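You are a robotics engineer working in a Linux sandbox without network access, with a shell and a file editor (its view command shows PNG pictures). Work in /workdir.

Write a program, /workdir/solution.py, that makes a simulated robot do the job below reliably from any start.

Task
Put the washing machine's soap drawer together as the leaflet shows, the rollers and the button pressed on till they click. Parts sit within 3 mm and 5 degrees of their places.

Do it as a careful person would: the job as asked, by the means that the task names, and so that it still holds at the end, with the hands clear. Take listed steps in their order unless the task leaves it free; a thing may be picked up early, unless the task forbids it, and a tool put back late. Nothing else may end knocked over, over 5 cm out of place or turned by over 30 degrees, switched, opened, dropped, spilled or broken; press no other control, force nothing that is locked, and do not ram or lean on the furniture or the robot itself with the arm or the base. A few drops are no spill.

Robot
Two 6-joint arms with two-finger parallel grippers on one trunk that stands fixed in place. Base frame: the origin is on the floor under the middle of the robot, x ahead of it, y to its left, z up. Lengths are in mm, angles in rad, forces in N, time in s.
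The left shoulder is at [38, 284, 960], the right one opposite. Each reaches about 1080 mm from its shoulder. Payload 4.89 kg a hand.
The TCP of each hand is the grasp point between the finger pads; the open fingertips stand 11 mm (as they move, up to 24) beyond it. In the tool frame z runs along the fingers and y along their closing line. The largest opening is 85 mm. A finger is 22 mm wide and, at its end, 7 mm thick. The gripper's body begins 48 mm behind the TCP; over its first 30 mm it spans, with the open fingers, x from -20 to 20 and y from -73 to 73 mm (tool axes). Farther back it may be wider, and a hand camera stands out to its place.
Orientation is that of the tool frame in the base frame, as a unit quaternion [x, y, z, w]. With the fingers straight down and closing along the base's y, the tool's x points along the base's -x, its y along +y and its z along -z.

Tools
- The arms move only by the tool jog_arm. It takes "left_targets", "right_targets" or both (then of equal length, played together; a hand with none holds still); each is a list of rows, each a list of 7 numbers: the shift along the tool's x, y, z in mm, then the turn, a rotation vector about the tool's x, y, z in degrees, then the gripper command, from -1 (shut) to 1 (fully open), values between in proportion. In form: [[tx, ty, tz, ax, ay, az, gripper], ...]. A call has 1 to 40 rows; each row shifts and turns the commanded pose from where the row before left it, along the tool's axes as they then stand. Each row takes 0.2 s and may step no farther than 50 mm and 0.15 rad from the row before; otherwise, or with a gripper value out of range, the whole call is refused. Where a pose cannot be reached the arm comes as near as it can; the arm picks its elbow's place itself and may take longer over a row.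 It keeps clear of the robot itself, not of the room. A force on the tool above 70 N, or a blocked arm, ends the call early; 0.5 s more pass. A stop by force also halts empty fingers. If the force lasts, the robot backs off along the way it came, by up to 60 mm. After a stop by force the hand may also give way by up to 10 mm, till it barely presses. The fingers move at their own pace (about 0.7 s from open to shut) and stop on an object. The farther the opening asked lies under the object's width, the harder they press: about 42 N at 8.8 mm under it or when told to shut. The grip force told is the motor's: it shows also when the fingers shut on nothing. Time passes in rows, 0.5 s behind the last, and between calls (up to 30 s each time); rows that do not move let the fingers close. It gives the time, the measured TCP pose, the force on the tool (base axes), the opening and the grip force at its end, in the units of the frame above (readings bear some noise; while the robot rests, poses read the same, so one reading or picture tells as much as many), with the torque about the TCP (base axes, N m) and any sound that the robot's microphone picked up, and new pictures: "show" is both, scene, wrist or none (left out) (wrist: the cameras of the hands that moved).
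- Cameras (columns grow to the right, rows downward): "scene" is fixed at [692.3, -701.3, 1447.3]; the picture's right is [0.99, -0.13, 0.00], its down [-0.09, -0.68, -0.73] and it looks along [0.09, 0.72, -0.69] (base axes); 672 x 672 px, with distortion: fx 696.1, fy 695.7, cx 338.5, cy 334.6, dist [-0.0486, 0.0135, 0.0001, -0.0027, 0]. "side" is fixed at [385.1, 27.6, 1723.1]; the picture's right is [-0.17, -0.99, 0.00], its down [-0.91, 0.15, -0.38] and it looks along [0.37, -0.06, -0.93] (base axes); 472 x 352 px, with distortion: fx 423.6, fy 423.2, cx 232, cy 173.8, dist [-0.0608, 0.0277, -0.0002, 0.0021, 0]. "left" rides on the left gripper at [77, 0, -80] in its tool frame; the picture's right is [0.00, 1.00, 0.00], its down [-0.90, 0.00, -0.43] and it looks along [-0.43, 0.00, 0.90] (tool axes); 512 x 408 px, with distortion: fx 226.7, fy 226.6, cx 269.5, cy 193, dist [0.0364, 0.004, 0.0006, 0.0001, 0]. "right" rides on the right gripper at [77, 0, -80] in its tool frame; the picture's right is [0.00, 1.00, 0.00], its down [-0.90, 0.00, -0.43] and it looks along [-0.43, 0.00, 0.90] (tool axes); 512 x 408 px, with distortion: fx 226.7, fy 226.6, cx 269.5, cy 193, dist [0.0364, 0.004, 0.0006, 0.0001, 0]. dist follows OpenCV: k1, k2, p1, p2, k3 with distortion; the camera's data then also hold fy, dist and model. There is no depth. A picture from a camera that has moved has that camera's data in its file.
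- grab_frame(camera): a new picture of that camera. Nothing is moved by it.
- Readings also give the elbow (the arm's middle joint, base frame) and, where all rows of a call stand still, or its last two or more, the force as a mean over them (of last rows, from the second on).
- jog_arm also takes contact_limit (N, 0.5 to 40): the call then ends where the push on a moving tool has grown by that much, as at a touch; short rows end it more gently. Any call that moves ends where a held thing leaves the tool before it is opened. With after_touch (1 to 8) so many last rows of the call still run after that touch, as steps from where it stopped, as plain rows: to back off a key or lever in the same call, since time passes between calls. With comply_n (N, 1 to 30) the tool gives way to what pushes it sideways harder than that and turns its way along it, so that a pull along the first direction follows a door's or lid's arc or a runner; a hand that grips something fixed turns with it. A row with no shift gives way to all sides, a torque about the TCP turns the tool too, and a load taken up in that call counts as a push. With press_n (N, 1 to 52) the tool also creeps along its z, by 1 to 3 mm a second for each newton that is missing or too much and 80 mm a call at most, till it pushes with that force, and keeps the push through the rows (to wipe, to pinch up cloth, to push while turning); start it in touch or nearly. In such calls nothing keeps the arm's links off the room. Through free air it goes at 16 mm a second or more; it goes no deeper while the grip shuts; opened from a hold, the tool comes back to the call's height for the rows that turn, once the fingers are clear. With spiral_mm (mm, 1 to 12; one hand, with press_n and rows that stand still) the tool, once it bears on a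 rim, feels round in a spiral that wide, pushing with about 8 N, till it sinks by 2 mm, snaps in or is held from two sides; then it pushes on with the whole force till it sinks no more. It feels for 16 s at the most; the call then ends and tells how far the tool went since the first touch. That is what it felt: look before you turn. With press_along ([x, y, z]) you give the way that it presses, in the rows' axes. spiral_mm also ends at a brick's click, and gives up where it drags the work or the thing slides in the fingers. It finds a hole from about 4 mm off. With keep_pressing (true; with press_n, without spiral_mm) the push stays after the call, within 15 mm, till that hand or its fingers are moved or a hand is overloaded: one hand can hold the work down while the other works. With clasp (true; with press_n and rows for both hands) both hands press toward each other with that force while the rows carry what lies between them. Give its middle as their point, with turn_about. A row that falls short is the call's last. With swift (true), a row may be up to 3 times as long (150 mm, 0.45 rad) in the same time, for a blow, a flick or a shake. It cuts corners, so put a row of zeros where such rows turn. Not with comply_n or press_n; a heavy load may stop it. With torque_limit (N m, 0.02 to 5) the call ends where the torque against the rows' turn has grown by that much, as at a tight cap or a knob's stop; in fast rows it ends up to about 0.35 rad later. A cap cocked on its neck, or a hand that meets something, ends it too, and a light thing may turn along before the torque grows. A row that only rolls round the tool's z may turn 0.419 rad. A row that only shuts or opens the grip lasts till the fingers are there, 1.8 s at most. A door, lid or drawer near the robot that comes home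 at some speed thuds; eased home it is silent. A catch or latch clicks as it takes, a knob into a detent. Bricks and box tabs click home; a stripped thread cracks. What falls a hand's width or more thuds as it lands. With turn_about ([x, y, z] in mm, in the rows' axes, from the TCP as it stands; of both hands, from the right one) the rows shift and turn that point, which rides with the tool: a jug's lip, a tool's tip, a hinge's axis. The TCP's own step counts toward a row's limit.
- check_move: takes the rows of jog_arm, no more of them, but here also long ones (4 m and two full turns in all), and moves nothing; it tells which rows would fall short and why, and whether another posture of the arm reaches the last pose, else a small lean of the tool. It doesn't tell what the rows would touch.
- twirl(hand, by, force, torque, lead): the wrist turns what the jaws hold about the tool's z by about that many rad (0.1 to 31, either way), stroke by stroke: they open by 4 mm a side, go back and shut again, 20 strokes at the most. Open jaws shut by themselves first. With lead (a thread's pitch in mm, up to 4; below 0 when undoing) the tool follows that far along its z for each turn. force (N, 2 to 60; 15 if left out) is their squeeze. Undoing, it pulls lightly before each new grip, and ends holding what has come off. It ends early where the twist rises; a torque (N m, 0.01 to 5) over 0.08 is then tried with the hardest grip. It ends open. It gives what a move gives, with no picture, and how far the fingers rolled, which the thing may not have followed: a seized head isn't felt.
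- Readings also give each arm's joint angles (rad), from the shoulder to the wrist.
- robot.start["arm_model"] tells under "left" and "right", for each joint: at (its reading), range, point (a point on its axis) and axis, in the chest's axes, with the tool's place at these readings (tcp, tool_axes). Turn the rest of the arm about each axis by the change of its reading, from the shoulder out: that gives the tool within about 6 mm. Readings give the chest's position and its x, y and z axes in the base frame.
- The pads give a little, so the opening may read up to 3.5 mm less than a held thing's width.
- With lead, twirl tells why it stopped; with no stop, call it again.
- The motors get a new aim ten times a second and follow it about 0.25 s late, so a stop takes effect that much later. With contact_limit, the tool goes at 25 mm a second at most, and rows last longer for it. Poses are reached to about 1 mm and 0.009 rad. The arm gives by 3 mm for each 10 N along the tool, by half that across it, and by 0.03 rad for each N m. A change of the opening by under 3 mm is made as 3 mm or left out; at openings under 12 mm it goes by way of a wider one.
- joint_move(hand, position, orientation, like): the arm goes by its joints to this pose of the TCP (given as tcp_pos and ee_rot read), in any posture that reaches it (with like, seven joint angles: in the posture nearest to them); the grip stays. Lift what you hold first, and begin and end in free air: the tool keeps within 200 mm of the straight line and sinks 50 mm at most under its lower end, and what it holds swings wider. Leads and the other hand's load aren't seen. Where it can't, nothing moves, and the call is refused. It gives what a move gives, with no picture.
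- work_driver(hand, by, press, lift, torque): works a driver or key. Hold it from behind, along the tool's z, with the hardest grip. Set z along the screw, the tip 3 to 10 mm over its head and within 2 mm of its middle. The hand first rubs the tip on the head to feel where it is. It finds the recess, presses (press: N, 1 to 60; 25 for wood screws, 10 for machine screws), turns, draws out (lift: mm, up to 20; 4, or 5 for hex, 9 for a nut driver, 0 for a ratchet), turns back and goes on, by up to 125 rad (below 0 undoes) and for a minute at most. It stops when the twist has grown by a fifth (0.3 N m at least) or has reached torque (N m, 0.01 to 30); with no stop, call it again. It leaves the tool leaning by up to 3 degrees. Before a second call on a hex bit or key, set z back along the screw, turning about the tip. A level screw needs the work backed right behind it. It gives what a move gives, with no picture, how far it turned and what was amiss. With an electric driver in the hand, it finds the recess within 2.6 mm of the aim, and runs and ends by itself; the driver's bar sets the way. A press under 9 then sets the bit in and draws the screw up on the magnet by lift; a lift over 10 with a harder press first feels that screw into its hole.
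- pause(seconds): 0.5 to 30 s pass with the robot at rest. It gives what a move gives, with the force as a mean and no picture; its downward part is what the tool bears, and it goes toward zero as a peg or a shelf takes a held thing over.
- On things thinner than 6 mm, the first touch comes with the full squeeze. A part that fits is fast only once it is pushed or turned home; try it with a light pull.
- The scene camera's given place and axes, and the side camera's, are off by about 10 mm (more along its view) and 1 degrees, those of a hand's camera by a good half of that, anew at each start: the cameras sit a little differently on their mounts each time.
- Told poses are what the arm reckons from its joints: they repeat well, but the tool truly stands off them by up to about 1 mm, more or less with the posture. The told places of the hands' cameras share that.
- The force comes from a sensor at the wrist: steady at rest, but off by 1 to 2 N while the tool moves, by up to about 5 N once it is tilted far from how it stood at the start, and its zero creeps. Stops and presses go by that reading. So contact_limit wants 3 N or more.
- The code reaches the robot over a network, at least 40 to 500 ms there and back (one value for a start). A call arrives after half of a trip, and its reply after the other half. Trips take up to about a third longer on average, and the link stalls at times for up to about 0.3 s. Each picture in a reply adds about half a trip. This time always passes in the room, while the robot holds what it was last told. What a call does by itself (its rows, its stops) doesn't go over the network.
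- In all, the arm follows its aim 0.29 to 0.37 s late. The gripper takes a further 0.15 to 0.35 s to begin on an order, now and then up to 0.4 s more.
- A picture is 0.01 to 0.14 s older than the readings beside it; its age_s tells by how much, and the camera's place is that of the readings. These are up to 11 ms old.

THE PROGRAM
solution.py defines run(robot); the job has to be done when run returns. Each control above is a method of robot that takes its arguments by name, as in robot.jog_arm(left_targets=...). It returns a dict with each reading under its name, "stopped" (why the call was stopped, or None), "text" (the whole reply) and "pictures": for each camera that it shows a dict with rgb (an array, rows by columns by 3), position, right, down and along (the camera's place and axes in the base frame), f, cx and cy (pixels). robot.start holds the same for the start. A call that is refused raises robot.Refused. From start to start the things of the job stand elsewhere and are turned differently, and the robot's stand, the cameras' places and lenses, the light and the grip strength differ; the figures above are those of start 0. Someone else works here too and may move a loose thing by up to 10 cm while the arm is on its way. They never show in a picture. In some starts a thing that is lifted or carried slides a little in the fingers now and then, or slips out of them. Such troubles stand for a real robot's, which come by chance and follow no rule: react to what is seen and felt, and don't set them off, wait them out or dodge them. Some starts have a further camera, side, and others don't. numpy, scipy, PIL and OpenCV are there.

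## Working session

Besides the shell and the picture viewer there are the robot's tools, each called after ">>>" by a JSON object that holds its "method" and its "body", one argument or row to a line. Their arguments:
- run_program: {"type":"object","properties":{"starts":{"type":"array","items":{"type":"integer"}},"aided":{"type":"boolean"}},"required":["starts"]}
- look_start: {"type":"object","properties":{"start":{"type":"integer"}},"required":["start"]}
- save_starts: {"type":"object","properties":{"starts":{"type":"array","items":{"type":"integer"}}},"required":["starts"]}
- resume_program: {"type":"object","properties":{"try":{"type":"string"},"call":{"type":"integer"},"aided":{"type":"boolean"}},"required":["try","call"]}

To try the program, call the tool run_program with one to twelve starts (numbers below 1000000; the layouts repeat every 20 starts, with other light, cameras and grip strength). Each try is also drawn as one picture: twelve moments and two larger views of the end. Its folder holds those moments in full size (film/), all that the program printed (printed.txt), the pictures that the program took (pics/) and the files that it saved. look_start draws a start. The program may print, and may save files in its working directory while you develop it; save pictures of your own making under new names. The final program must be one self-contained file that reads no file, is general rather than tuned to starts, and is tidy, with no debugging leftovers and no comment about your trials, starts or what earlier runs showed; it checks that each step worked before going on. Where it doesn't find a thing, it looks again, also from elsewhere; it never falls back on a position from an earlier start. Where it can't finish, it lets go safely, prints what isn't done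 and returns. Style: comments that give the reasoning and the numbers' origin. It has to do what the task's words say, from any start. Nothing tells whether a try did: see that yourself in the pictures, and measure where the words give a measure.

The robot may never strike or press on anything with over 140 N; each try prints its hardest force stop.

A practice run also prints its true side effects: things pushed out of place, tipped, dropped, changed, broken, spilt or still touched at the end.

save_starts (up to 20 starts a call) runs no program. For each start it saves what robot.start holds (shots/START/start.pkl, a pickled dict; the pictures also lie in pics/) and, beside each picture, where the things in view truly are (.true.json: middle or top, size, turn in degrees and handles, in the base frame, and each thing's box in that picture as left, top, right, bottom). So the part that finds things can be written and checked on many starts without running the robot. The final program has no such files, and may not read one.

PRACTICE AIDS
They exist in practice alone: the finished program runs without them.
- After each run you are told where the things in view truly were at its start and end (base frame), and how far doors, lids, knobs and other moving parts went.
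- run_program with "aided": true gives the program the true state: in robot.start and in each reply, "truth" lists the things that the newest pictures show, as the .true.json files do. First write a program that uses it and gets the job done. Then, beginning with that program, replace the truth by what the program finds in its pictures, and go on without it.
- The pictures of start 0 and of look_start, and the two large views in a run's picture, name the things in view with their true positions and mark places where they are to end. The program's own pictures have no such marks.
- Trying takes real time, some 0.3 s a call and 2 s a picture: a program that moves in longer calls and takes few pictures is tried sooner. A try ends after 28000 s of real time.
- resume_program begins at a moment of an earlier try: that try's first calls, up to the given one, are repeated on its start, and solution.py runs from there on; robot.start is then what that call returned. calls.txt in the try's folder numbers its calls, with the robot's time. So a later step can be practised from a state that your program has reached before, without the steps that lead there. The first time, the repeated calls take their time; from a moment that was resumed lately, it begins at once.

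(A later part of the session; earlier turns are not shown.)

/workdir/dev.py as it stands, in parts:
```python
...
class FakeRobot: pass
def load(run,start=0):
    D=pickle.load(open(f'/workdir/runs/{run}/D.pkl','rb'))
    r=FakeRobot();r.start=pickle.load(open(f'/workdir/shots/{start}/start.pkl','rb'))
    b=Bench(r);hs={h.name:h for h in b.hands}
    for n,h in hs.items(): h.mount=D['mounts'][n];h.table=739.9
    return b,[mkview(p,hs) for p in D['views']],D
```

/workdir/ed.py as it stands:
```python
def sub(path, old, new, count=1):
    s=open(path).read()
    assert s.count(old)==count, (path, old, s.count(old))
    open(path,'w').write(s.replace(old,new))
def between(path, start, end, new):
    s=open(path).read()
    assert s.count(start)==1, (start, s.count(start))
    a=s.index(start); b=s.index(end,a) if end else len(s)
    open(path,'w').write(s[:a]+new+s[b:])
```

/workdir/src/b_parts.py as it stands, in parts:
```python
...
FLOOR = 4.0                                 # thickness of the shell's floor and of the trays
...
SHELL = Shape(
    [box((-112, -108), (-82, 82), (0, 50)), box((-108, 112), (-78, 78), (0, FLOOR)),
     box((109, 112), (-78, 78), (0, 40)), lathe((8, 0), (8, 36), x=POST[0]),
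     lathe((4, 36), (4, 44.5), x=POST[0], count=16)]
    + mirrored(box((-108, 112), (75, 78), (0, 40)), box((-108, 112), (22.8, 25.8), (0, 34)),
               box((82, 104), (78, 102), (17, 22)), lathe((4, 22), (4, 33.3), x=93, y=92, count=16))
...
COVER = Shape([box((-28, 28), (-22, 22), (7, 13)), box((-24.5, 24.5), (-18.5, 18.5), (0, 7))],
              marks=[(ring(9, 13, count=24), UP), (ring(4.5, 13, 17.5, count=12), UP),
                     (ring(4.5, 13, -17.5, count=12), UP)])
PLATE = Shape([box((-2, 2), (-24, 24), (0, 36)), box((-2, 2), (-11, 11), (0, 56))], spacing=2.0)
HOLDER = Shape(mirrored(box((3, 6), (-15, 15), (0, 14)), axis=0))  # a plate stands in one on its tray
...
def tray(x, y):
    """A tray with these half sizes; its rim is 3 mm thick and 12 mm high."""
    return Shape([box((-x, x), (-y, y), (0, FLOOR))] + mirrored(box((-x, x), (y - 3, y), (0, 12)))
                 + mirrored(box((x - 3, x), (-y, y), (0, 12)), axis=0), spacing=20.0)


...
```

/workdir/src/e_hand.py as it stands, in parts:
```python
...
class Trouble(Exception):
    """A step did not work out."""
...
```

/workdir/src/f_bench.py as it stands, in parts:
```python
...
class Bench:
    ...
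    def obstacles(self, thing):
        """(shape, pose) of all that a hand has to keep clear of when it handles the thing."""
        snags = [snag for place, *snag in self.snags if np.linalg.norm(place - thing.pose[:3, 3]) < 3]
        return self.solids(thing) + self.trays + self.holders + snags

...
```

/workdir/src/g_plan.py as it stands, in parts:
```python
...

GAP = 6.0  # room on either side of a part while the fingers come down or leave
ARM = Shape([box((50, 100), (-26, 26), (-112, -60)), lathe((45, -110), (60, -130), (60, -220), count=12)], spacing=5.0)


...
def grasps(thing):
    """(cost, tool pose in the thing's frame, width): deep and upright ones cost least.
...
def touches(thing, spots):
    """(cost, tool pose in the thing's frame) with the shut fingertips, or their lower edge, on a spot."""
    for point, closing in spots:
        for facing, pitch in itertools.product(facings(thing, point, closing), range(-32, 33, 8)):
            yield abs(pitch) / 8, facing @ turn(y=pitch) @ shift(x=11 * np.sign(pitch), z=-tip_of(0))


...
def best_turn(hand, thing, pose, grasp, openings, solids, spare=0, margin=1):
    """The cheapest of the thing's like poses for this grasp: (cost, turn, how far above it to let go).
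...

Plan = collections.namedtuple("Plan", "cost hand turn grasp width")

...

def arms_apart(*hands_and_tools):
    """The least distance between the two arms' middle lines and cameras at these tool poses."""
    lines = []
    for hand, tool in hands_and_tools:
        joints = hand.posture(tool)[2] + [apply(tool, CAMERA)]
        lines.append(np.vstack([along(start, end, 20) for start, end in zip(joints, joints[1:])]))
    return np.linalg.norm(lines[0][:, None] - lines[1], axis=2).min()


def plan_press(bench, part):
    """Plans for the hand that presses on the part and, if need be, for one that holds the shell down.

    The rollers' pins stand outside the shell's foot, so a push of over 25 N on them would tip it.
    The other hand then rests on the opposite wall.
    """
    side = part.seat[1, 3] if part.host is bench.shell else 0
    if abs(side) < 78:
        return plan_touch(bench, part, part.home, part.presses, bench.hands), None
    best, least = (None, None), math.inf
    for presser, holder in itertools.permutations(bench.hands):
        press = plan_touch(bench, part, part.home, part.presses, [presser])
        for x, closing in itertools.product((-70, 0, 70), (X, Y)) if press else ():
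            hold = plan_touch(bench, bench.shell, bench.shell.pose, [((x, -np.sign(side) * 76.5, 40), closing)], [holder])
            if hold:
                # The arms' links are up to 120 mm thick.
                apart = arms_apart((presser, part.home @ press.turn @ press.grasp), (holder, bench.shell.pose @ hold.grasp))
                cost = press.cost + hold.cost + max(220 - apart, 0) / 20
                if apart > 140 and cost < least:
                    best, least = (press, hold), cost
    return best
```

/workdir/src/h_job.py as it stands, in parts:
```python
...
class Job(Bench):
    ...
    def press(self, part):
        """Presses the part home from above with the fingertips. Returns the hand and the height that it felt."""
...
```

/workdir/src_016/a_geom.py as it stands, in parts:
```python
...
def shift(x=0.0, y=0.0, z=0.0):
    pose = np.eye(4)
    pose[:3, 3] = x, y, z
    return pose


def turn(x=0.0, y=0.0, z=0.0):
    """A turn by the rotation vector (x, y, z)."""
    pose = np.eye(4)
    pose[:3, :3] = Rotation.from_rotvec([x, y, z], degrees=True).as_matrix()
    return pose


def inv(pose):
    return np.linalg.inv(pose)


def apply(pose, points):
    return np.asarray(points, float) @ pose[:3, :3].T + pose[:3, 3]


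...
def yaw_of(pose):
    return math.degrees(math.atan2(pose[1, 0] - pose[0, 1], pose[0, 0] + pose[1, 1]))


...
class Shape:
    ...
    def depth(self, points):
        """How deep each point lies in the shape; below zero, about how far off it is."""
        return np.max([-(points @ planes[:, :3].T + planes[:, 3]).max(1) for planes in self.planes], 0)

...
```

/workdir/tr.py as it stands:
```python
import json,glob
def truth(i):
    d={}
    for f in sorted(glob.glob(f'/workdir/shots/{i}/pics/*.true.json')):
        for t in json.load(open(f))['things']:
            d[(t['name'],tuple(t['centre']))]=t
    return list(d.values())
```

```bash
cd /workdir && cat src/h_job.py
```

```text
# ---------------------------------------------------------------------------
# The job
# ---------------------------------------------------------------------------

ATTEMPTS = 6
HARDEST_PUSH = 57.0  # N: push fits take 45 at most, and the robot stops by itself at 70
OFFSETS = ((0, 0), (0, 0), (1, 0), (-1, 0), (0, 1), (0, -1))  # mm aside, for tries that end on a rim


def lowest(shape, pose):
    return apply(pose, shape.corners)[:, 2].min()


class Load:
    """A thing in a hand. held is its pose in the tool frame, origin the pose that it was taken from."""

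    def __init__(self, thing, plan):
        self.thing, self.hand, self.width = thing, plan.hand, plan.width
        self.origin = thing.pose @ plan.turn
        # Shutting pads centre and square the thing, but leave it where it is within their plane.
        missed = step_between(np.eye(4), inv(self.hand.tool) @ self.origin @ plan.grasp, np.zeros(3))
        self.held = self.taken = nudged(inv(plan.grasp), missed * [1, 0, 1, 0, 1, 0], np.zeros(3))

    @property
    def pose(self):
        return self.hand.tool @ self.held

    @property
    def hang(self):
        return self.hand.tool[2, 3] - lowest(self.thing.shape, self.pose)

    @property
    def is_held(self):
        """The pads give by up to 3.5 mm; on nothing they shut further."""
        return max(self.width - 4.5, 1.5) < self.hand.width < self.width + 1.5

    def check(self):
        if not self.is_held:
            raise Trouble("it is not in the fingers")

    def tool_for(self, pose):
        return pose @ inv(self.held)

    def look(self, *poses, **options):
        """Takes a picture like Hand.look, and finds in it how the thing sits in the fingers now."""
        view = self.hand.look(*poses, **options)
        self.check()
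        pads = np.array([0, 0, tip_of(self.width) - 4])
        down = unit(-view.tool[2, :3] * [1, 0, 1])
        axes = view.tool[:3, :3] @ np.c_[np.cross(Y, down), Y, down]

        def fit_from(slide, pitch, sigma):
            # Between flat pads a thing can only slide in their plane and pitch about the closing line.
            guess = view.tool @ nudged(self.taken, np.r_[slide * down, 0, pitch, 0], pads)
            pose = Fit(self.thing.shape, guess, [view], sigma, axes=axes).pose
            return closeness(self.thing.shape, pose, view), inv(view.tool) @ pose

        score, held = fit_from(0, 0, (0.4, 0.4, 0.5, 0.3, 0.3, 0.3))
        if score < 0.88:
            # Freer fits score up to 0.1 better by chance alone; after a real slide they gain twice that.
            better, slid = max((fit_from(slide, pitch, (1, 0.4, 2, 0.4, 3, 0.4))
                                for slide in (-4, 0, 4, 8) for pitch in range(-12, 13, 6)), key=lambda fit: fit[0])
            note("   other", better - score, step_between(self.taken, slid, apply(inv(self.taken), pads)))
            if better > score + 0.12:
                note("SLID")
                score, held = better, slid
                self.taken = slid
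        note("held", score, step_between(self.taken, held, apply(inv(self.taken), pads)), view.width)
        self.held = held
        view.in_the_way.append((self.thing.shape, view.tool @ self.held, 0.5))
        return view


class Job(Bench):

    def __init__(self, robot):
        super().__init__(robot)
        self.load = None

    def take(self, thing, plan):
        """Looks at the thing from close by, twice, and shuts the fingers on it."""
        hand, grasp = plan.hand, plan.turn @ plan.grasp
        self.use(hand)
        hand.opening = OPEN
        spot = apply(thing.pose @ grasp, [0, 0, tip_of(plan.width)])
        views = [hand.look(*self.travel(hand, hand.viewing(spot, thing.pose @ grasp, hand.table + 125, slant=14)))]
        self.confirm(thing, views)
        rise = apply(thing.pose, thing.shape.corners)[:, 2].max() + 30 - (thing.pose @ grasp)[2, 3]
        views.append(hand.look(*self.travel(hand, shift(z=rise) @ thing.pose @ grasp)))
        self.confirm(thing, views)
        hand.opening = plan.width + 2 * GAP
        hand.move(shift(z=rise) @ thing.pose @ grasp, rest=3)
        if hand.move(thing.pose @ grasp, speed=25, contact_limit=5):
            note("met", step_between(thing.pose @ grasp, hand.tool, np.zeros(3)), hand.force)
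            beyond = box((-11, 11), (hand.width / 2, hand.width / 2 + 7), tip_of(hand.width) + np.array([0, 20]))
            self.snags.append((thing.pose[:3, 3], Shape(mirrored(beyond)), hand.tool))
            raise Trouble("the fingers met something")
        hand.grip(plan.width - 10)
        note("gripped", hand.width, hand.force, step_between(thing.pose @ grasp, hand.tool, np.zeros(3)))
        self.load = Load(thing, plan)
        self.load.check()
        return self.load

    def confirm(self, thing, views):
        """Refines the thing's pose, provided that the newest picture shows it where it was."""
        newest = self.fit(thing, thing.pose, views[-1:])
        note("confirm", newest.merit, newest.quality, newest.count, newest.pose)
        moved = np.linalg.norm((newest.pose - thing.pose)[:2, 3])
        if newest.merit < 0.42 or len(views) > 1 and moved > 2.5:
            raise Trouble("it is not where it was")
        self.set_pose(thing, self.fit(thing, newest.pose, views).pose if len(views) > 1 else newest.pose)

    def lift(self, load):
        hand = load.hand
        height = hand.table + CLEAR - lowest(load.thing.shape, load.pose)
        hand.rise(20, speed=50)
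        load.look(hand.within_reach(shift(z=height - 20) @ hand.aim))

    def let_go(self):
        load, self.load = self.load, None
        load.hand.relax()
        load.thing.pose = load.pose
        load.hand.grip(max(load.width, load.hand.width) + 2 * GAP)
        load.hand.rise(45)

    def set_down(self, load, pose):
        hand, goal = load.hand, load.tool_for(pose)
        if np.linalg.norm(hand.aim[:3, 3] - goal[:3, 3]) > 4:
            load.look(*self.travel(hand, shift(z=25) @ goal, load.hang))
            hand.move(shift(z=22) @ load.tool_for(pose), speed=40)
            hand.move(shift(z=-2) @ load.tool_for(pose), speed=15, contact_limit=4)
        self.let_go()

    def free_hands(self):
        """After trouble: puts back what is held and takes the hands straight up."""
        if self.load and self.load.is_held:
            self.set_down(self.load, self.load.origin)
        elif self.load:
            self.let_go()
        for hand in self.hands:
            if hand.aim[2, 3] < hand.table + CLEAR + 30:
                hand.rise(hand.table + CLEAR + 35 - hand.aim[2, 3])

    def draw_shell_nearer(self):
        """If the pins at the shell's rear are hard to reach, slides it toward the robot (by under 5 cm)."""
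        plans = [plan_move(self, part, part.home) for part in self.parts if part.clicks and part.pose is not None]
        note("reach", [plan and plan.cost for plan in plans])
        if all(plan and plan.cost < 6 for plan in plans):
            return
        others = self.obstacles(self.shell)

        def room(pose):
            return min(-shape.depth(apply(inv(other) @ pose, SHELL.points)).max() for shape, other in others)

        goal = max((shift(-40, y) @ self.shell.pose for y in (0, 10, -10)), key=lambda pose: min(room(pose), 8))
        plan = plan_move(self, self.shell, goal)
        note("draw", room(goal), goal, plan and plan.cost)
        if plan and room(goal) > 2:
            load = self.take(self.shell, plan)
            load.hand.move(load.tool_for(goal), speed=25, contact_limit=15)
            self.let_go()
            self.find_shell(plan.hand)

    def line_up(self, load, seat):
        """Brings the part over its seat and looks from two heights. Returns whether the shell is there."""
        part, hand = load.thing, load.hand

        def over(height):
            return hand.within_reach(load.tool_for(shift(z=height) @ part.host.pose @ seat))

        high = max(part.entry + 15, hand.table + CLEAR - part.home[2, 3])
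        if not self.refit_shell([load.look(*self.travel(hand, over(high), load.hang))]):
            return False
        view = load.look(over(part.entry + 5), speed=25, contact_limit=6)
        if hand.reply["stopped"]:
            view = load.look(shift(z=10) @ hand.aim, speed=40)
        if not self.refit_shell([view]):
            return False
        if part.host is not self.shell:
            fit = Fit(part.host.shape, part.host.pose, [view], (1, 1, 0.3, 0.1, 0.1, 1.5), (3, 2), self.solids(part.host, part))
            note("host", fit.quality, fit.count, inv(self.shell.pose) @ fit.pose)
            if fit.quality > 0.5:
                self.set_pose(part.host, fit.pose)
        return True

    def lower(self, load, goal, short):
        """Lowers the part toward the goal and pushes it in. Returns whether it got past the rims."""
        part, hand = load.thing, load.hand

        def height():
            return load.pose[2, 3] - goal[2, 3]

        hand.move(load.tool_for(shift(z=max(height(), part.entry + 4)) @ goal), speed=25, rest=3)
        idle, clicks = hand.force, hand.clicks
        touched = hand.move(load.tool_for(shift(z=short or -2) @ goal), speed=15, contact_limit=6)
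        note("lowered", touched, inv(goal) @ load.pose, hand.force - idle, hand.reply["stopped"])
        load.check()
        if height() > part.guided:
            hand.push(idle, part.probe, lambda: height() < part.guided)
        if height() > max(part.guided, short + 1) and not self.is_wedged(hand, idle):
            note("on a rim", inv(goal) @ load.pose)
            hand.rise(part.entry + 5 - height(), speed=40)
            return False
        if touched or not short:
            hand.push(idle, part.firm, lambda: height() < (short or -1.5) or hand.clicks > clicks)
        note("pushed", inv(goal) @ load.pose)
        part.clicked = hand.clicks > clicks
        return True

    def is_wedged(self, hand, idle):
        """Whether the held part sticks in the shell. If so, the shell's weight (3 N) is felt on a slight lift."""
        hand.relax()
        hand.move(shift(z=3.5) @ hand.aim, speed=20, rest=3)
        wedged = hand.force[2] - idle[2] < -1.9
        note("wedged?", hand.force - idle)
        if wedged:
            hand.move(shift(z=-3.5) @ hand.aim, speed=20, rest=1)
        return wedged

    def place(self, load):
        part, hand = load.thing, load.hand
        for offset in OFFSETS:
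            cost, like, short = best_turn(hand, part, part.home, inv(load.held), (load.width + 2 * GAP, load.width),
                                          self.obstacles(part), part.spare, margin=0)
            note("seat", cost, short, offset)
            if like is None:
                raise Trouble("it can't be put in as it is held")
            if not self.line_up(load, part.seat @ like):
                self.find_shell(hand)
            elif self.lower(load, shift(*offset) @ part.home @ like, short):
                self.let_go()
                part.fitted = True
                return
        raise Trouble("it does not go in")

    def inspect(self, part, hand):
        """Looks at a fitted part from two sides. Returns how far it stands above its seat."""
        self.use(hand)
        hand.opening = OPEN
        middle = apply(part.home, part.shape.middle)
        views = [hand.look(*self.travel(hand, hand.viewing(middle, hand.aim, hand.table + 130, slant=slant)))
                 for slant in (32, 5)]
        if not self.refit_shell(views):
            self.find_shell(hand)
            raise Trouble("the shell was moved")
        height = part.pose[2, 3] - part.home[2, 3]
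        fit = max((Fit(part.shape, shift(z=z) @ part.home, views, (2, 2, 4, 3, 3, 3), (6, 3, 2), self.solids(part))
                   for z in sorted({0, round(max(height, 0)), *range(5, part.entry, 5)})),
                  key=lambda fit: fit.quality - 0.003 * abs(fit.pose[2, 3] - part.home[2, 3]))
        off = step_between(part.home, fit.pose, part.shape.middle)
        colour = colour_match(part.shape, part.colour, fit.pose, views, self.solids(part))
        note("inspect", fit.quality, colour, fit.count, off)
        if fit.quality < 0.45 or colour < 0.3 or not part.is_in_line(fit.pose):
            part.fitted = False
            raise Trouble("it is not on its seat")
        part.pose = fit.pose
        return off[2]

    def touch(self, hand, goal):
        """Sets the fingertips down on something that is about at the goal. Returns the idle force."""
        hand.move(shift(z=hand.aim[2, 3] - goal[2, 3]) @ goal, rest=3)
        idle = hand.force
        if not hand.move(shift(z=-5) @ goal, speed=17, contact_limit=4):
            raise Trouble("the fingertips found nothing to press on")
        note("touch", hand.name, goal, hand.tool[2, 3] - goal[2, 3])
        return idle

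    def press(self, part):
        """Presses the part home from above with the fingertips. Returns the hand and the height that it felt."""
        plan, hold = plan_press(self, part)
        if plan is None:
            raise Trouble("it can't be reached")
        hand = plan.hand
        self.use(hand)
        hand.opening = 0
        view = hand.look(*self.travel(hand, shift(z=max(part.entry + 10, 30)) @ part.home @ plan.turn @ plan.grasp))
        if not self.refit_shell([view]):
            self.find_shell(hand)
            raise Trouble("the shell was moved")
        if hold:
            wall = self.shell.pose @ hold.grasp
            hold.hand.opening = 0
            hold.hand.move(*self.travel(hold.hand, shift(z=30) @ wall))
            hold.hand.push(self.touch(hold.hand, wall), 7, lambda: hold.hand.tool[2, 3] < wall[2, 3] - 3)
        goal, clicks = part.home @ plan.turn @ plan.grasp, hand.clicks
        idle = self.touch(hand, goal)

        def height():
            return hand.tool[2, 3] - goal[2, 3]

        if part.clicks:
            hand.push(idle, HARDEST_PUSH, lambda: height() < -3 or hand.clicks > clicks)
            part.clicked = hand.clicks > clicks or hand.force[2] - idle[2] > HARDEST_PUSH and height() < 0.8
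        else:
            hand.push(idle, HARDEST_PUSH, lambda: height() < 0.6)
            hand.push(idle, min(hand.force[2] - idle[2] + 8, HARDEST_PUSH), lambda: height() < -2)
        felt = height()
        note("pressed", felt, hand.force - idle, hand.clicks - clicks)
        hand.relax()
        hand.rise(40)
        return hand, felt

    def see_home(self, part, hand):
        """Checks a part that has been put in, and presses on it if it stands high or has not clicked."""
        height = self.inspect(part, hand)
        if height > 1.8 or part.clicks and not part.clicked:
            hand, felt = self.press(part)
            height = self.inspect(part, hand)
            # The touch gauges the height better than the camera does.
            if felt > 2 or height > 3.5 or part.clicks and not part.clicked:
                raise Trouble("it is not home")

    def fit_in(self, part):
        """Puts the part in and sees it home. After trouble it looks how things stand and goes on from there."""
        hand = self.hands[0]
        for attempt in range(ATTEMPTS):
            try:
                self.free_hands()
                if not part.fitted and (attempt or part.pose is None):
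                    self.look_for(part, part.pose)
                    part.fitted = part.is_in_line(part.pose)
                if not part.fitted:
                    plan = plan_move(self, part, part.home, part.spare)
                    if plan is None:
                        raise Trouble("it can't be reached")
                    note("=====", part.name, plan.hand.name, plan.cost, plan.grasp)
                    hand, load = plan.hand, self.take(part, plan)
                    part.handled = True
                    self.lift(load)
                    self.place(load)
                self.see_home(part, hand)
                part.done = True
                return
            except Trouble as trouble:
                print("%s: %s" % (part.name, trouble))
                note("TROUBLE", part.name, trouble)
        raise Trouble("gave up on the " + part.name)
```

```bash
cd /workdir && cat t6.py dev.py sv.py chk.py tt.py lay.py; ls runs | tail -30; grep -n "find \|reach\|draw\|=====\|TROUBLE" runs/018_start129/log.txt | head -70
```

```text
from dev import *
from tr import truth
def scene(i):
    r=FakeRobot();r.start=pickle.load(open(f'/workdir/shots/{i}/start.pkl','rb'));b=Job(r);T=truth(i)
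    def pose(t,shape): return shift(*t['centre'])@turn(z=t['yaw']+90)@shift(*-shape.middle)
    get=lambda w:[t for t in T if all(x in t['name'] for x in w.split())]
    b.shell.pose=pose(get('shell')[0],SHELL)
    for n,s in (('cup',tray(120,100)),('panel tray',tray(110,110))):
        for t in get(n): b.trays.append((s,shift(*t['centre'][:2],740)@turn(z=t['yaw']+90)))
    for p,w,k in zip(b.parts,['pink insert','blue insert','tube','tube','pink cover','blue cover','comb','flap','roller','roller','button','front panel'],[0,0,0,1,0,0,0,0,0,1,0,0]):
        p.pose=pose(get(w)[k],p.shape)
        if p.shape is COVER: p.pose[2,3]+=.5
    b.holders=[(HOLDER,p.pose) for p in b.parts if p.shape is PLATE]
    return b
if __name__=='__main__':
  for i in map(int,sys.argv[1:]):
    b=scene(i);t0=time.time();s=''
    plans=[plan_move(b,p,p.home) for p in b.parts if p.clicks]
    if not all(p and p.cost<6 for p in plans):
        goal=shift(-40)@b.shell.pose;pl=plan_move(b,b.shell,goal);s+=' DRAW %s'%(pl and (pl.hand.name,round(pl.cost,1)),);b.shell.pose=goal
    for p in b.parts:
        pl=plan_move(b,p,p.home,p.spare)
        if pl is None: s+=' | %s NONE'%p.name
        else: s+=' | %s%s p%.0f c%.1f'%(type(p).__name__[:2],pl.hand.name[0].upper(),np.linalg.norm(lean_of(pl.grasp)),pl.cost)
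        p.pose=p.home;p.fitted=True
        a,h=plan_press(b,p)
        s+=' P:NONE' if a is None else ' P:%s%.1f'%(a.hand.name[0],a.cost)
        if h: s+=' H%.1f x%.0f d%.0f'%(h.cost,h.grasp[0,3],arms_apart((a.hand,p.home@a.turn@a.grasp),(h.hand,b.shell.pose@h.grasp)))
    print(i,'%.0fs'%(time.time()-t0),s,flush=True)
import glob,pickle,sys,time,types
for f in sorted(glob.glob('/workdir/src/*.py')): exec(compile(open(f).read(),f,'exec'))
from mont import mont
np.set_printoptions(precision=2,suppress=True,linewidth=200)
class H:
    def __init__(s): s.mount=np.eye(4)
def mkview(p,hands):
    T=shift(*p['tcp']);T[:3,:3]=p['R'];return View(p,hands[p['hand']],T,p['w'])
def draw(view,items,s=2,crop=None,reach=2,hand=False):
    im=cv2.resize(view.rgb[:,:,::-1].clip(0,255).astype(np.uint8),None,fx=s,fy=s,interpolation=cv2.INTER_CUBIC)
    allp=[]
    for sh,pose in items:
        pts,ac,miss,h=measure_edges(sh,pose,view,reach,[o for o in items if o[1] is not pose])
        if not len(pts): continue
        for q,m,hh in zip(view.project(pts),miss,h):
            c=(0,255,0) if abs(m)<0.9 and hh>5 else (0,0,255);allp.append(q)
            cv2.circle(im,tuple(((q+0.5)*s-0.5).round().astype(int).tolist()),1,c,-1)
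    if hand:
        sh=hand_shape(view.width)
        for q in view.project(apply(view.tool,sh.points[sh.edges_seen(apply(inv(view.tool),view.camera[:3,3]))])): cv2.circle(im,tuple(((q+0.5)*s-0.5).round().astype(int).tolist()),1,(0,255,255),-1)
    if crop and allp:
        c=((np.min(allp,0)+np.max(allp,0))/2*s).astype(int);im=cv2.getRectSubPix(im,(crop,crop),(float(c[0]),float(c[1])))
    return np.ascontiguousarray(im[::-1,::-1])
def ps(T): return '(%.2f %.2f %.2f) yaw %.2f rv %s'%(*T[:3,3],yaw_of(T),rotvec(T@turn(0,0,-yaw_of(T)))[:2])
def note(*a): pass
class FakeRobot: pass
def load(run,start=0):
    D=pickle.load(open(f'/workdir/runs/{run}/D.pkl','rb'))
    r=FakeRobot();r.start=pickle.load(open(f'/workdir/shots/{start}/start.pkl','rb'))
    b=Bench(r);hs={h.name:h for h in b.hands}
    for n,h in hs.items(): h.mount=D['mounts'][n];h.table=739.9
    return b,[mkview(p,hs) for p in D['views']],D
import sys,pickle,cv2,numpy as np
from mont import mont
D=pickle.load(open(f'/workdir/runs/{sys.argv[1]}/D.pkl','rb'));ks=list(map(int,sys.argv[3:]));s=float(sys.argv[2])
ims=[cv2.putText(cv2.resize(np.ascontiguousarray(D['views'][k]['rgb'][::-1,::-1,::-1]),None,fx=s,fy=s,interpolation=cv2.INTER_CUBIC),str(k),(5,30),0,1,(0,0,255),2) for k in ks]
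mont(ims,max(1,min(len(ks),int(2000/(512*s)))),'/workdir/v/a.png')
import pickle,sys,glob,numpy as np
seat={'blue softener insert':[(-50,0,766)],'pink bleach insert':[(36.5,0,766)],'white siphon tube':[(-50,0,780),(36.5,0,780)],'blue softener cover':[(-50,0,788.5)],'pink bleach cover':[(36.5,0,788.5)],
'blue liquid flap':[(32,50.4,772)],'grey prewash comb':[(-18,-50.4,772)],'white front panel':[(-114,0,774)],'black guide roller':[(93,92,769.6),(93,-92,769.6)],'orange release button':[(90,0,784)]}
for r in sorted(glob.glob(f'runs/{sys.argv[1]}*')):
    D=pickle.load(open(r+'/D.pkl','rb'));T=D['views'][-1]['truth']
    if not T: continue
    sh=[t for t in T if 'shell' in t['name']]
    if not sh: print(r,'no shell');continue
    sh=sh[0];a=np.radians(sh['yaw']+90)
    if D.get('shell') is not None: a=np.arctan2(D['shell'][1,0],D['shell'][0,0])
    R=np.array([[np.cos(a),np.sin(a)],[-np.sin(a),np.cos(a)]]);s=''
    for t in T:
        if t['name'] in seat:
            p=np.r_[R@(np.array(t['centre'][:2])-sh['centre'][:2]),t['centre'][2]]
            e=min((p-np.array(q) for q in seat[t['name']]),key=np.linalg.norm)
            s+=' %s%.1f/%d'%(''.join(w[0] for w in t['name'].split()),np.linalg.norm(e),t['tilt'])
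    print(r[5:],s)
import pickle,sys,numpy as np
D=pickle.load(open(f'runs/{sys.argv[1]}/D.pkl','rb'))
last={}
for k,v in enumerate(D['views']):
    for t in v['truth'] or []:
        if len(sys.argv)>2 and sys.argv[2] in t['name']:
            s=(tuple(t['centre']),t.get('yaw'),t.get('tilt'))
            if s not in last: print(k,t['name'],*s);last[s]=1
print(D['views'][-1]['truth'][0])
for t in D['views'][-1]['truth']: print(t['name'],t['centre'],t.get('yaw'),t.get('tilt'))
from tr import *
short={'soap drawer shell':'SH','blue softener insert':'bI','pink bleach insert':'pI','white siphon tube':'T','blue softener cover':'bC','pink bleach cover':'pC','blue liquid flap':'F','grey prewash comb':'Co','white front panel':'P','black guide roller':'R','orange release button':'B','cup tray':'ct','panel tray':'pt'}
if __name__=='__main__':
  for i in range(20):
    T=truth(i);s=[]
    for n,k in short.items():
        for t in T:
            if t['name']==n:
                c=t['centre'];s.append('%s(%d,%d%s)'%(k,c[0],c[1],',%d'%((t['yaw']+270)%360-180) if k not in 'TRB' else '')+('!%d'%t['tilt'] if t['tilt']>1 else ''))
    print(i,' '.join(s),[t['name'] for t in T if t['name'] not in short])
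014_start104
014_start109
014_start118
015_start103
016_start100
016_start101
016_start102
016_start105
016_start106
016_start107
016_start108
016_start110
016_start111
016_start123
017_start101
017_start110
017_start111
017_start123
018_start112
018_start113
018_start114
018_start115
018_start116
018_start117
018_start119
018_start121
018_start124
018_start129
018_start130
018_start138
3:[25] find pink insert ((0.94 0.94 0.95 1684 <887.39 262.42 744.08 yaw 154.65 rv [ 0.01 -0.02]>) (0.50 0.51 0.83 1607 <884.01 253.25 743.94 yaw 152.04 rv [-8.63  3.03]>))
4:[25] find blue insert ((0.89 0.89 0.96 1955 <894.15 165.83 744.11 yaw 173.44 rv [-0.   -0.01]>) (0.41 0.44 0.79 1967 <884.70 166.86 744.14 yaw -5.56 rv [-0.  0.]>))
5:[25] find panel ((0.76 0.85 0.88 634 <944.44 -277.41 743.82 yaw 2.23 rv [ 0.01 -0.01]>) (0.61 0.69 0.82 631 <944.74 -268.33 743.07 yaw 2.23 rv [-0.   -0.01]>))
6:[25] find flap ((0.85 0.85 0.76 680 <878.09 -330.55 743.02 yaw 2.70 rv [-0.  0.]>) (0.76 0.76 0.62 661 <873.73 -331.27 743.05 yaw 177.41 rv [-1.09  4.61]>))
7:[25] find pink cover ((0.86 0.86 0.81 715 <830.80 346.62 742.78 yaw 11.88 rv [-8.99 -2.05]>) (0.44 0.47 0.70 735 <838.72 343.10 741.18 yaw 102.62 rv [-4.25 -0.54]>))
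8:[25] find blue cover ((0.91 0.91 0.97 892 <806.75 176.28 743.71 yaw 173.27 rv [-0.  0.]>) (0.41 0.47 0.76 892 <819.81 174.71 743.62 yaw 173.10 rv [-0.  0.]>))
9:[25] find button ((0.73 0.73 0.89 431 <815.98 -282.33 744.33 yaw 0.60 rv [-0. -0.]>) (0.73 0.73 0.89 431 <815.96 -282.34 744.35 yaw 2.48 rv [-0. -0.]>))
10:[25] find comb ((0.78 0.81 0.74 828 <874.10 -230.48 743.18 yaw 2.63 rv [-0.    0.01]>) (0.22 0.29 0.81 593 <648.78 9.95 741.43 yaw 178.50 rv [-0. -0.]>))
11:[25] find tube in the pink insert ((0.73 0.80 0.99 680 <737.25 184.44 744.32 yaw -0.81 rv [-0.01  0.01]>) (0.71 0.77 0.99 556 <747.69 273.96 744.35 yaw 1.82 rv [0. 0.]>))
12:[25] find tube in the blue insert ((0.71 0.77 0.99 556 <747.69 273.96 744.35 yaw 1.82 rv [0. 0.]>) (0.31 0.38 0.53 479 <713.91 303.16 744.51 yaw -0.15 rv [-0.21  3.53]>))
13:[25] find left roller ((0.73 0.74 0.98 431 <818.27 -342.83 743.55 yaw -0.70 rv [-0. -0.]>) (0.72 0.73 0.97 448 <813.58 -222.88 744.06 yaw 0.32 rv [-0. -0.]>))
14:[25] find right roller ((0.72 0.73 0.97 448 <813.58 -222.88 744.06 yaw 0.32 rv [-0. -0.]>) (0.23 0.34 0.44 212 <845.22 322.46 739.49 yaw -0.41 rv [-0. -0.]>))
15:[25] checkpoint 28 draw
16:[25] reach (None 4.79 3.57)
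17:[25] draw 25.95 <812.50 -31.32 739.50 yaw -4.76 rv [0. 0.]> 1.16
21:[30] find shell ((0.94 871 <812.79 -31.49 739.46 yaw -4.86 rv [-0.03 -0.02]>) (0.93 797 <812.97 -31.63 739.20 yaw -4.90 rv [-0.13  0.02]>) (0.94 862 <813.00 -31.89 739.26 yaw -4.86 rv [-0.03 -0.09]>))
24:[30] ===== pink insert left 2.72 <-2.7 0.0 57.1 yaw 0.0 lean [ 0. -8.]>
55:[37] ===== blue insert left 1.58 <-0.0 0.0 55.8 yaw 0.0 lean [ 0. -0.]>
84:[44] ===== tube in the pink insert right 1.80 <-2.1 0.0 69.3 yaw 0.0 lean [ 0. -8.]>
106:[51] ===== tube in the blue insert left 0.72 <-0.0 0.0 68.0 yaw 0.0 lean [ 0. -0.]>
130:[58] ===== pink cover left 5.39 <-0.0 2.2 25.5 yaw -90.0 lean [-8. -0.]>
149:[65] ===== blue cover left 2.47 <-0.0 0.0 26.3 yaw 0.0 lean [ 0. -0.]>
165:[72] ===== comb right 1.72 <-0.0 0.0 71.8 yaw 0.0 lean [ 0. -0.]>
186:[79] ===== flap right 2.31 <-2.5 0.0 69.6 yaw 0.0 lean [ 0. -8.]>
205:[86] TROUBLE left roller it can't be reached
207:[89] TROUBLE left roller it can't be reached
209:[92] TROUBLE left roller it can't be reached
211:[95] TROUBLE left roller it can't be reached
213:[98] TROUBLE left roller it can't be reached
215:[101] TROUBLE left roller it can't be reached
```

```bash
cd /workdir && python3 lay.py; nproc; free -g
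```

```text
0 SH(810,-39,1) bI(814,146,-5) pI(872,338,-178) T(656,160) T(664,250) bC(726,154,-5) pC(734,244,-5) F(749,-330,-1) Co(750,-230,-1) P(818,-281,-1) R(690,-220) R(689,-340) B(689,-280) ct(744,198,-5) pt(749,-280,-1) []
1 SH(695,21,-89) bI(824,215,0) pI(686,407,173) T(666,215) T(666,305) bC(736,215,0) pC(795,314,-105) F(751,-281,-4) Co(758,-181,-4) P(823,-236,-4) R(698,-167) R(691,-287) B(694,-227) ct(750,260,0) pt(754,-231,-4) []
2 SH(751,-30,1) bI(830,151,-2) pI(724,375,52) T(672,157) T(675,247) bC(742,154,-2) pC(899,318,141) F(723,-329,-2) Co(726,-229,-2) P(793,-281,-2) R(667,-217) R(662,-336) B(665,-277) ct(758,199,-2) pt(725,-279,-2) []
3 SH(797,29,2) bI(824,215,0) pI(768,295,-100) T(666,215) T(666,305) bC(736,215,0) pC(768,423,25) F(780,-281,11) Co(761,-182,11) P(838,-219,11) R(700,-184) R(723,-302) B(711,-243) ct(750,260,0) pt(770,-231,11) []
4 SH(749,64,170) bI(874,265,0) pI(789,463,-147) T(716,265) T(716,355) bC(786,265,0) pC(786,355,0) F(800,-230,0) Co(800,-130,0) P(869,-180,0) R(740,-120) R(740,-240) B(740,-180) ct(800,310,0) pt(800,-180,0) []
5 SH(770,-84,-7) bI(837,112,3) pI(848,332,-162) T(679,104) T(675,194) bC(749,108,3) pC(740,303,56) F(714,-385,-6) Co(725,-286,-6) P(788,-342,-6) R(666,-269) R(654,-389) B(660,-329) ct(761,153,3) pt(719,-335,-6) []
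6 SH(767,37,1) bI(824,215,0) pI(747,417,-114) T(666,215) T(666,305) bC(736,215,0) pC(736,305,0) F(777,-275,5) Co(768,-176,5) P(841,-220,5) R(707,-171) R(718,-291) B(713,-231) ct(750,260,0) pt(772,-226,5) []
7 SH(693,26,-4) bI(824,215,0) pI(755,409,-132) T(666,215) T(666,305) bC(736,215,0) pC(716,312,87) F(738,-285,-2) Co(741,-185,-2) P(808,-237,-2) R(682,-173) R(678,-293) B(680,-233) ct(750,260,0) pt(740,-235,-2) ['soap drawer leaflet']
8 SH(789,69,1) bI(831,270,3) pI(843,449,-165) T(673,261) T(668,351) bC(743,265,3) pC(785,342,-60) F(750,-230,0) Co(750,-130,0) P(819,-180,0) R(690,-120) R(690,-240) B(690,-180) ct(754,311,3) pt(750,-180,0) []
9 SH(853,-31,-5) bI(894,166,-7) pI(887,262,-26) T(737,184) T(748,274) bC(807,176,-7) pC(830,348,12)!9 F(878,-330,2) Co(874,-230,2) P(945,-277,2) R(814,-223) R(819,-343) B(816,-283) pt(876,-280,2) []
10 SH(756,-33,-172) bI(874,165,0) pI(792,371,-53) T(716,165) T(716,255) bC(786,165,0) pC(824,245,48) F(787,-331,-1) Co(788,-231,-1) P(856,-281,-1) R(728,-220) R(727,-340) B(727,-280) ct(800,210,0) pt(787,-281,-1) []
11 SH(732,-16,-1) bI(824,165,0) pI(729,241,73) T(666,165) T(666,255) bC(736,165,0) pC(797,381,50) F(720,-330,8) Co(707,-231,8) P(781,-272,8) R(646,-229) R(662,-348) B(654,-289) ct(750,210,0) pt(713,-281,8) []
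12 SH(729,17,-1) bI(814,219,4) pI(807,309,4) T(656,208) T(650,298) bC(726,213,4) pC(731,322,86) F(759,-283,8) Co(746,-184,8) P(821,-225,8) R(685,-182) R(701,-301) B(693,-242) ct(737,259,4) pt(753,-234,8) []
13 SH(760,-42,-2) bI(794,145,-12) pI(823,371,73) T(640,178) T(659,266) bC(708,164,-12) pC(711,356,-176) F(783,-331,2) Co(779,-231,2) P(850,-278,2) R(719,-223) R(724,-343) B(721,-283) ct(732,205,-12) pt(781,-281,2) []
14 SH(799,72,7) bI(874,265,0) pI(874,355,0) T(716,265) T(716,355) bC(786,265,0) pC(774,478,-69) F(766,-229,-4) Co(773,-130,-4) P(838,-184,-4) R(714,-116) R(706,-235) B(710,-175) ct(800,310,0) pt(770,-180,-4) []
15 SH(806,119,0) bI(824,315,0) pI(724,395,161) T(666,315) T(666,405) bC(736,315,0) pC(883,520,39) F(747,-173,3) Co(743,-73,3) P(813,-120,3) R(682,-66) R(688,-186) B(685,-126) ct(750,360,0) pt(745,-123,3) []
16 SH(794,123,-2) bI(824,315,0) pI(788,395,-151) T(666,315) T(666,405) bC(736,315,0) pC(698,515,78) F(746,-180,6) Co(735,-80,6) P(809,-123,6) R(675,-77) R(687,-196) B(681,-136) ct(750,360,0) pt(741,-130,6) []
17 SH(753,28,6) bI(824,215,0) pI(894,413,26) T(666,215) T(666,305) bC(736,215,0) pC(736,305,0) F(734,-282,-4) Co(741,-182,-4) P(806,-237,-4) R(681,-168) R(673,-288) B(677,-228) ct(750,260,0) pt(737,-232,-4) []
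18 SH(838,-26,-6) bI(924,165,0) pI(867,255,-28) T(766,165) T(766,255) bC(836,165,0) pC(861,382,-161) F(825,-327,2) Co(821,-227,2) P(891,-274,2) R(760,-220) R(765,-340) B(763,-280) ct(850,210,0) pt(823,-277,2) []
19 SH(843,-38,2) bI(851,167,6) pI(842,256,6) T(694,150) T(685,239) bC(764,157,6) pC(754,247,6) F(777,-333,7) Co(766,-234,7) P(840,-276,7) R(705,-231) R(719,-350) B(712,-290) ct(773,204,6) pt(772,-283,7) []
2
               total        used        free      shared  buff/cache   available
Mem:               3           0           3           0           0           3
Swap:              0           0           0
```

```bash
cd /workdir && rm -rf src_018 && cp -r src src_018 && cat > /tmp/e1.py <<'EOF'
from ed import *
G='src/g_plan.py'; H='src/h_job.py'
between(G,'Plan = collections.namedtuple','def arms_apart','''Plan = collections.namedtuple("Plan", "cost hand turn grasp width", defaults=(math.inf, None, None, None, 0))


def plan_move(bench, thing, start, goal, spare=0, margin=1):
    """The cheapest way to take the thing that is in reach and clear of everything at both ends."""
    solids = bench.obstacles(thing)
    best = Plan()
    for cost, grasp, width in sorted(grasps(thing), key=lambda option: option[0]):
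        for hand in bench.hands:
            if cost < best.cost:
                openings = (width + 2 * GAP, width)
                pick_cost, like, _ = best_turn(hand, thing, start, grasp, openings, solids, 0, margin)
                if cost + pick_cost < best.cost:
                    total = cost + pick_cost + best_turn(hand, thing, goal, grasp, openings, solids, spare, margin)[0]
                    if total < best.cost:
                        best = Plan(total, hand, like, grasp, width)
    return best


def plan_stopover(bench, part, margin):
    """The best free spot on a tray for setting the part down on its way: (cost, plan to there, spot)."""
    room = np.hypot(*part.shape.corners[:, :2].T).max() + 25
    spots = [shift(*apply(pose, (x, y, FLOOR))) @ turn(z=yaw_of(part.home))
             for shape, pose in bench.trays if shape.corners[:, :2].max(0).min() > room
             for x, y in itertools.product(*(np.linspace(room - half, half - room, 4) for half in shape.corners.max(0)[:2]))]
    spots = [spot for spot in spots if all(shape.depth(apply(inv(pose) @ spot, part.shape.points)).max() < -20
                                           for shape, pose in bench.solids() + bench.holders)]
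    spots.sort(key=lambda spot: max(np.linalg.norm(spot[:3, 3] - hand.base) for hand in bench.hands))
    best = (math.inf, Plan(), None)
    for spot in spots[:6:2]:
        plan = plan_move(bench, part, part.pose, spot, 0, margin)
        if plan.cost < best[0]:
            cost = max(plan.cost, plan_move(bench, part, spot, part.home, part.spare, margin).cost)
            best = min(best, (cost, plan, spot), key=lambda option: option[0])
    return best


def plan_way(bench, part):
    """The plan for the part's next move, and the spot where that ends if it is not yet the seat.

    A part that one hand can hardly both take and put in is passed on by way of a tray.
    """
    for margin in (1, 0):
        direct = plan_move(bench, part, part.pose, part.home, part.spare, margin)
        if direct.cost > AWKWARD:
            cost, plan, spot = plan_stopover(bench, part, margin)
            if cost + 1.5 < direct.cost:
                return plan, spot
        if direct.hand:
            return direct, None
    raise Trouble("it can't be reached")


def plan_touch(bench, thing, pose, spots, hands):
    """The cheapest way to set fingertips on one of the spots of the thing in this pose."""
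    solids = bench.obstacles(thing)
    best = Plan()
    for cost, touch in sorted(touches(thing, spots), key=lambda option: option[0]):
        for hand in hands:
            if cost < best.cost:
                more, like, _ = best_turn(hand, thing, pose, touch, [0], solids)
                if cost + more < best.cost:
                    best = Plan(cost + more, hand, like, touch)
    return best


''')
sub(G,'GAP = 6.0  # room on either side of a part while the fingers come down or leave\n','GAP = 6.0      # room on either side of a part while the fingers come down or leave\nAWKWARD = 5.0  # a plan costs about 1 with upright fingers, and this much with them pitched by 25 degrees\n')
sub(G,'best, least = (None, None), math.inf','best, least = (Plan(), None), math.inf')
sub(G,'(X, Y)) if press else ():','(X, Y)) if press.hand else ():')
sub(G,'            if hold:\n','            if hold.hand:\n')
sub(H,'''        if plan is None:
            raise Trouble("it can't be reached")
        hand = plan.hand
''','''        hand = plan.hand
        if not hand:
            raise Trouble("it can't be reached")
''')
EOF
python3 /tmp/e1.py && cat > t6.py <<'EOF'
from dev import *
from tr import truth
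def scene(i):
    r=FakeRobot();r.start=pickle.load(open(f'/workdir/shots/{i}/start.pkl','rb'));b=Job(r);T=truth(i)
    def pose(t,shape): return shift(*t['centre'])@turn(z=t['yaw']+90)@shift(*-shape.middle)
    get=lambda w:[t for t in T if all(x in t['name'] for x in w.split())]
    b.shell.pose=pose(get('shell')[0],SHELL)
    for n,s in (('cup',tray(120,100)),('panel tray',tray(110,110))):
        for t in get(n): b.trays.append((s,shift(*t['centre'][:2],740)@turn(z=t['yaw']+90)))
    if i==9: b.trays.append((tray(120,100),shift(825,220,740)@turn(z=-7)))
    for p,w,k in zip(b.parts,['pink insert','blue insert','tube','tube','pink cover','blue cover','comb','flap','roller','roller','button','front panel'],[0,0,0,1,0,0,0,0,0,1,0,0]):
        p.pose=pose(get(w)[k],p.shape)
        if p.shape is COVER: p.pose[2,3]+=.5
    b.holders=[(HOLDER,p.pose) for p in b.parts if p.shape is PLATE]
    return b
if __name__=='__main__':
  for i in map(int,sys.argv[1:]):
    b=scene(i);t0=time.time();s=''
    L,R,B=b.parts[8:11]
    for d in (0,-40):
        b.shell.pose=shift(d)@b.shell.pose
        s+=' | touch '+' '.join('%.1f'%plan_touch(b,p,p.home,p.presses,b.hands).cost for p in (L,R,B))
        s+=' press '+' '.join('%.1f'%plan_press(b,p)[0].cost for p in (L,R))
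        s+=' mv '+' '.join('%.1f'%plan_move(b,p,p.pose,q.home).cost for p,q in ((L,L),(R,R),(R,L),(L,R),(B,B)))
    print(i,'%.0f'%b.shell.pose[0,3],'%.0fs'%(time.time()-t0),s,flush=True)
EOF
(python3 t6.py 0 1 2 3 4 5 6 7 8 9 > /tmp/a.txt & python3 t6.py 10 11 12 13 14 15 16 17 18 19 > /tmp/b.txt; wait); cat /tmp/a.txt /tmp/b.txt
```

```text
0 770 19s  | touch 2.0 1.0 2.0 press 2.0 1.0 mv 4.5 2.8 5.5 2.8 2.7 | touch 0.7 0.1 0.8 press 0.7 0.1 mv 2.9 1.8 5.1 1.8 1.9
1 655 6s  | touch 0.3 0.3 0.0 press 0.3 0.4 mv 1.4 1.4 1.4 1.4 1.4 | touch 0.3 0.3 0.0 press 0.4 0.3 mv 1.4 1.4 1.4 1.4 1.4
2 711 12s  | touch 0.1 0.1 0.4 press 0.1 0.1 mv 2.2 1.8 4.5 1.8 1.4 | touch 0.1 0.1 0.0 press 0.1 0.1 mv 2.2 1.8 2.4 1.8 1.1
3 757 18s  | touch 0.6 1.7 1.8 press 0.6 1.7 mv 2.7 3.9 4.9 3.9 2.9 | touch 0.1 0.4 0.5 press 0.1 0.4 mv 2.2 2.0 4.9 2.0 2.3
4 709 7s  | touch 0.1 0.1 0.0 press 0.2 0.1 mv 1.6 1.5 1.6 1.5 1.2 | touch 0.1 0.1 0.0 press 0.2 0.1 mv 1.6 1.5 1.6 1.5 1.2
5 730 12s  | touch 1.8 0.1 0.1 press 2.0 0.1 mv 4.6 1.8 4.6 1.8 1.1 | touch 0.6 0.1 0.0 press 0.7 0.1 mv 2.1 1.8 2.1 1.8 1.1
6 727 14s  | touch 0.1 0.7 0.7 press 0.1 0.7 mv 2.1 2.3 4.6 2.3 2.6 | touch 0.1 0.1 0.0 press 0.1 0.1 mv 2.1 1.8 4.6 1.8 1.8
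7 653 9s  | touch 0.1 0.1 0.0 press 0.1 0.1 mv 1.8 1.7 4.0 1.7 1.1 | touch 0.1 0.1 0.0 press 0.1 0.1 mv 1.8 1.7 1.9 1.7 1.1
8 749 15s  | touch 0.1 2.0 0.9 press 0.1 2.0 mv 1.8 4.4 3.3 4.4 1.9 | touch 0.1 0.6 0.0 press 0.1 0.6 mv 1.8 2.2 3.3 2.2 1.2
9 813 18s  | touch 3.3 2.2 3.2 press 3.3 2.2 mv inf 4.8 inf 4.8 3.7 | touch 2.3 0.8 2.0 press 2.3 0.8 mv 6.4 2.5 inf 2.5 2.8
10 716 7s  | touch 0.1 0.1 0.0 press 0.1 0.1 mv 1.9 1.7 1.9 1.7 1.1 | touch 0.1 0.1 0.0 press 0.1 0.1 mv 1.9 1.7 1.9 1.7 1.1
11 692 11s  | touch 0.1 0.1 0.1 press 0.1 0.1 mv 2.1 1.8 4.6 1.8 1.1 | touch 0.1 0.1 0.0 press 0.1 0.1 mv 2.1 1.8 2.1 1.8 1.1
12 689 12s  | touch 0.1 0.1 0.0 press 0.1 0.1 mv 1.9 1.8 4.6 1.8 1.5 | touch 0.1 0.1 0.0 press 0.1 0.1 mv 1.9 1.8 2.6 1.8 1.1
13 720 12s  | touch 0.6 0.1 0.5 press 0.6 0.1 mv 3.5 1.8 6.4 1.8 1.5 | touch 0.1 0.1 0.0 press 0.1 0.1 mv 2.5 1.8 2.5 1.8 1.1
14 759 23s  | touch 0.1 2.6 1.1 press 0.1 2.6 mv 1.8 7.0 3.5 7.0 2.0 | touch 0.1 1.6 0.0 press 0.1 1.6 mv 1.8 3.8 3.4 3.8 1.6
15 766 21s  | touch 0.2 2.1 0.9 press 0.2 3.1 mv 1.9 6.6 2.2 6.6 1.9 | touch 0.1 1.0 0.0 press 0.1 2.0 mv 1.9 2.8 2.1 2.6 1.1
16 754 16s  | touch 0.1 1.8 0.5 press 0.1 2.8 mv 1.9 4.9 2.3 4.9 1.5 | touch 0.1 0.5 0.0 press 0.1 1.7 mv 1.9 2.6 2.3 2.2 1.1
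17 713 12s  | touch 0.1 0.5 0.4 press 0.1 0.5 mv 1.8 2.2 3.7 2.2 2.0 | touch 0.1 0.1 0.0 press 0.1 0.1 mv 1.7 1.8 3.7 1.8 1.4
18 798 17s  | touch 3.0 1.8 2.8 press 3.0 1.8 mv inf 3.8 inf 3.8 3.3 | touch 1.9 0.4 1.8 press 1.9 0.4 mv 5.2 2.0 10.5 2.0 2.5
19 803 21s  | touch 2.9 2.2 3.0 press 2.9 2.2 mv 6.8 6.9 7.3 6.9 3.5 | touch 1.8 0.9 2.0 press 1.8 0.9 mv 4.2 2.6 7.0 2.6 2.6
```

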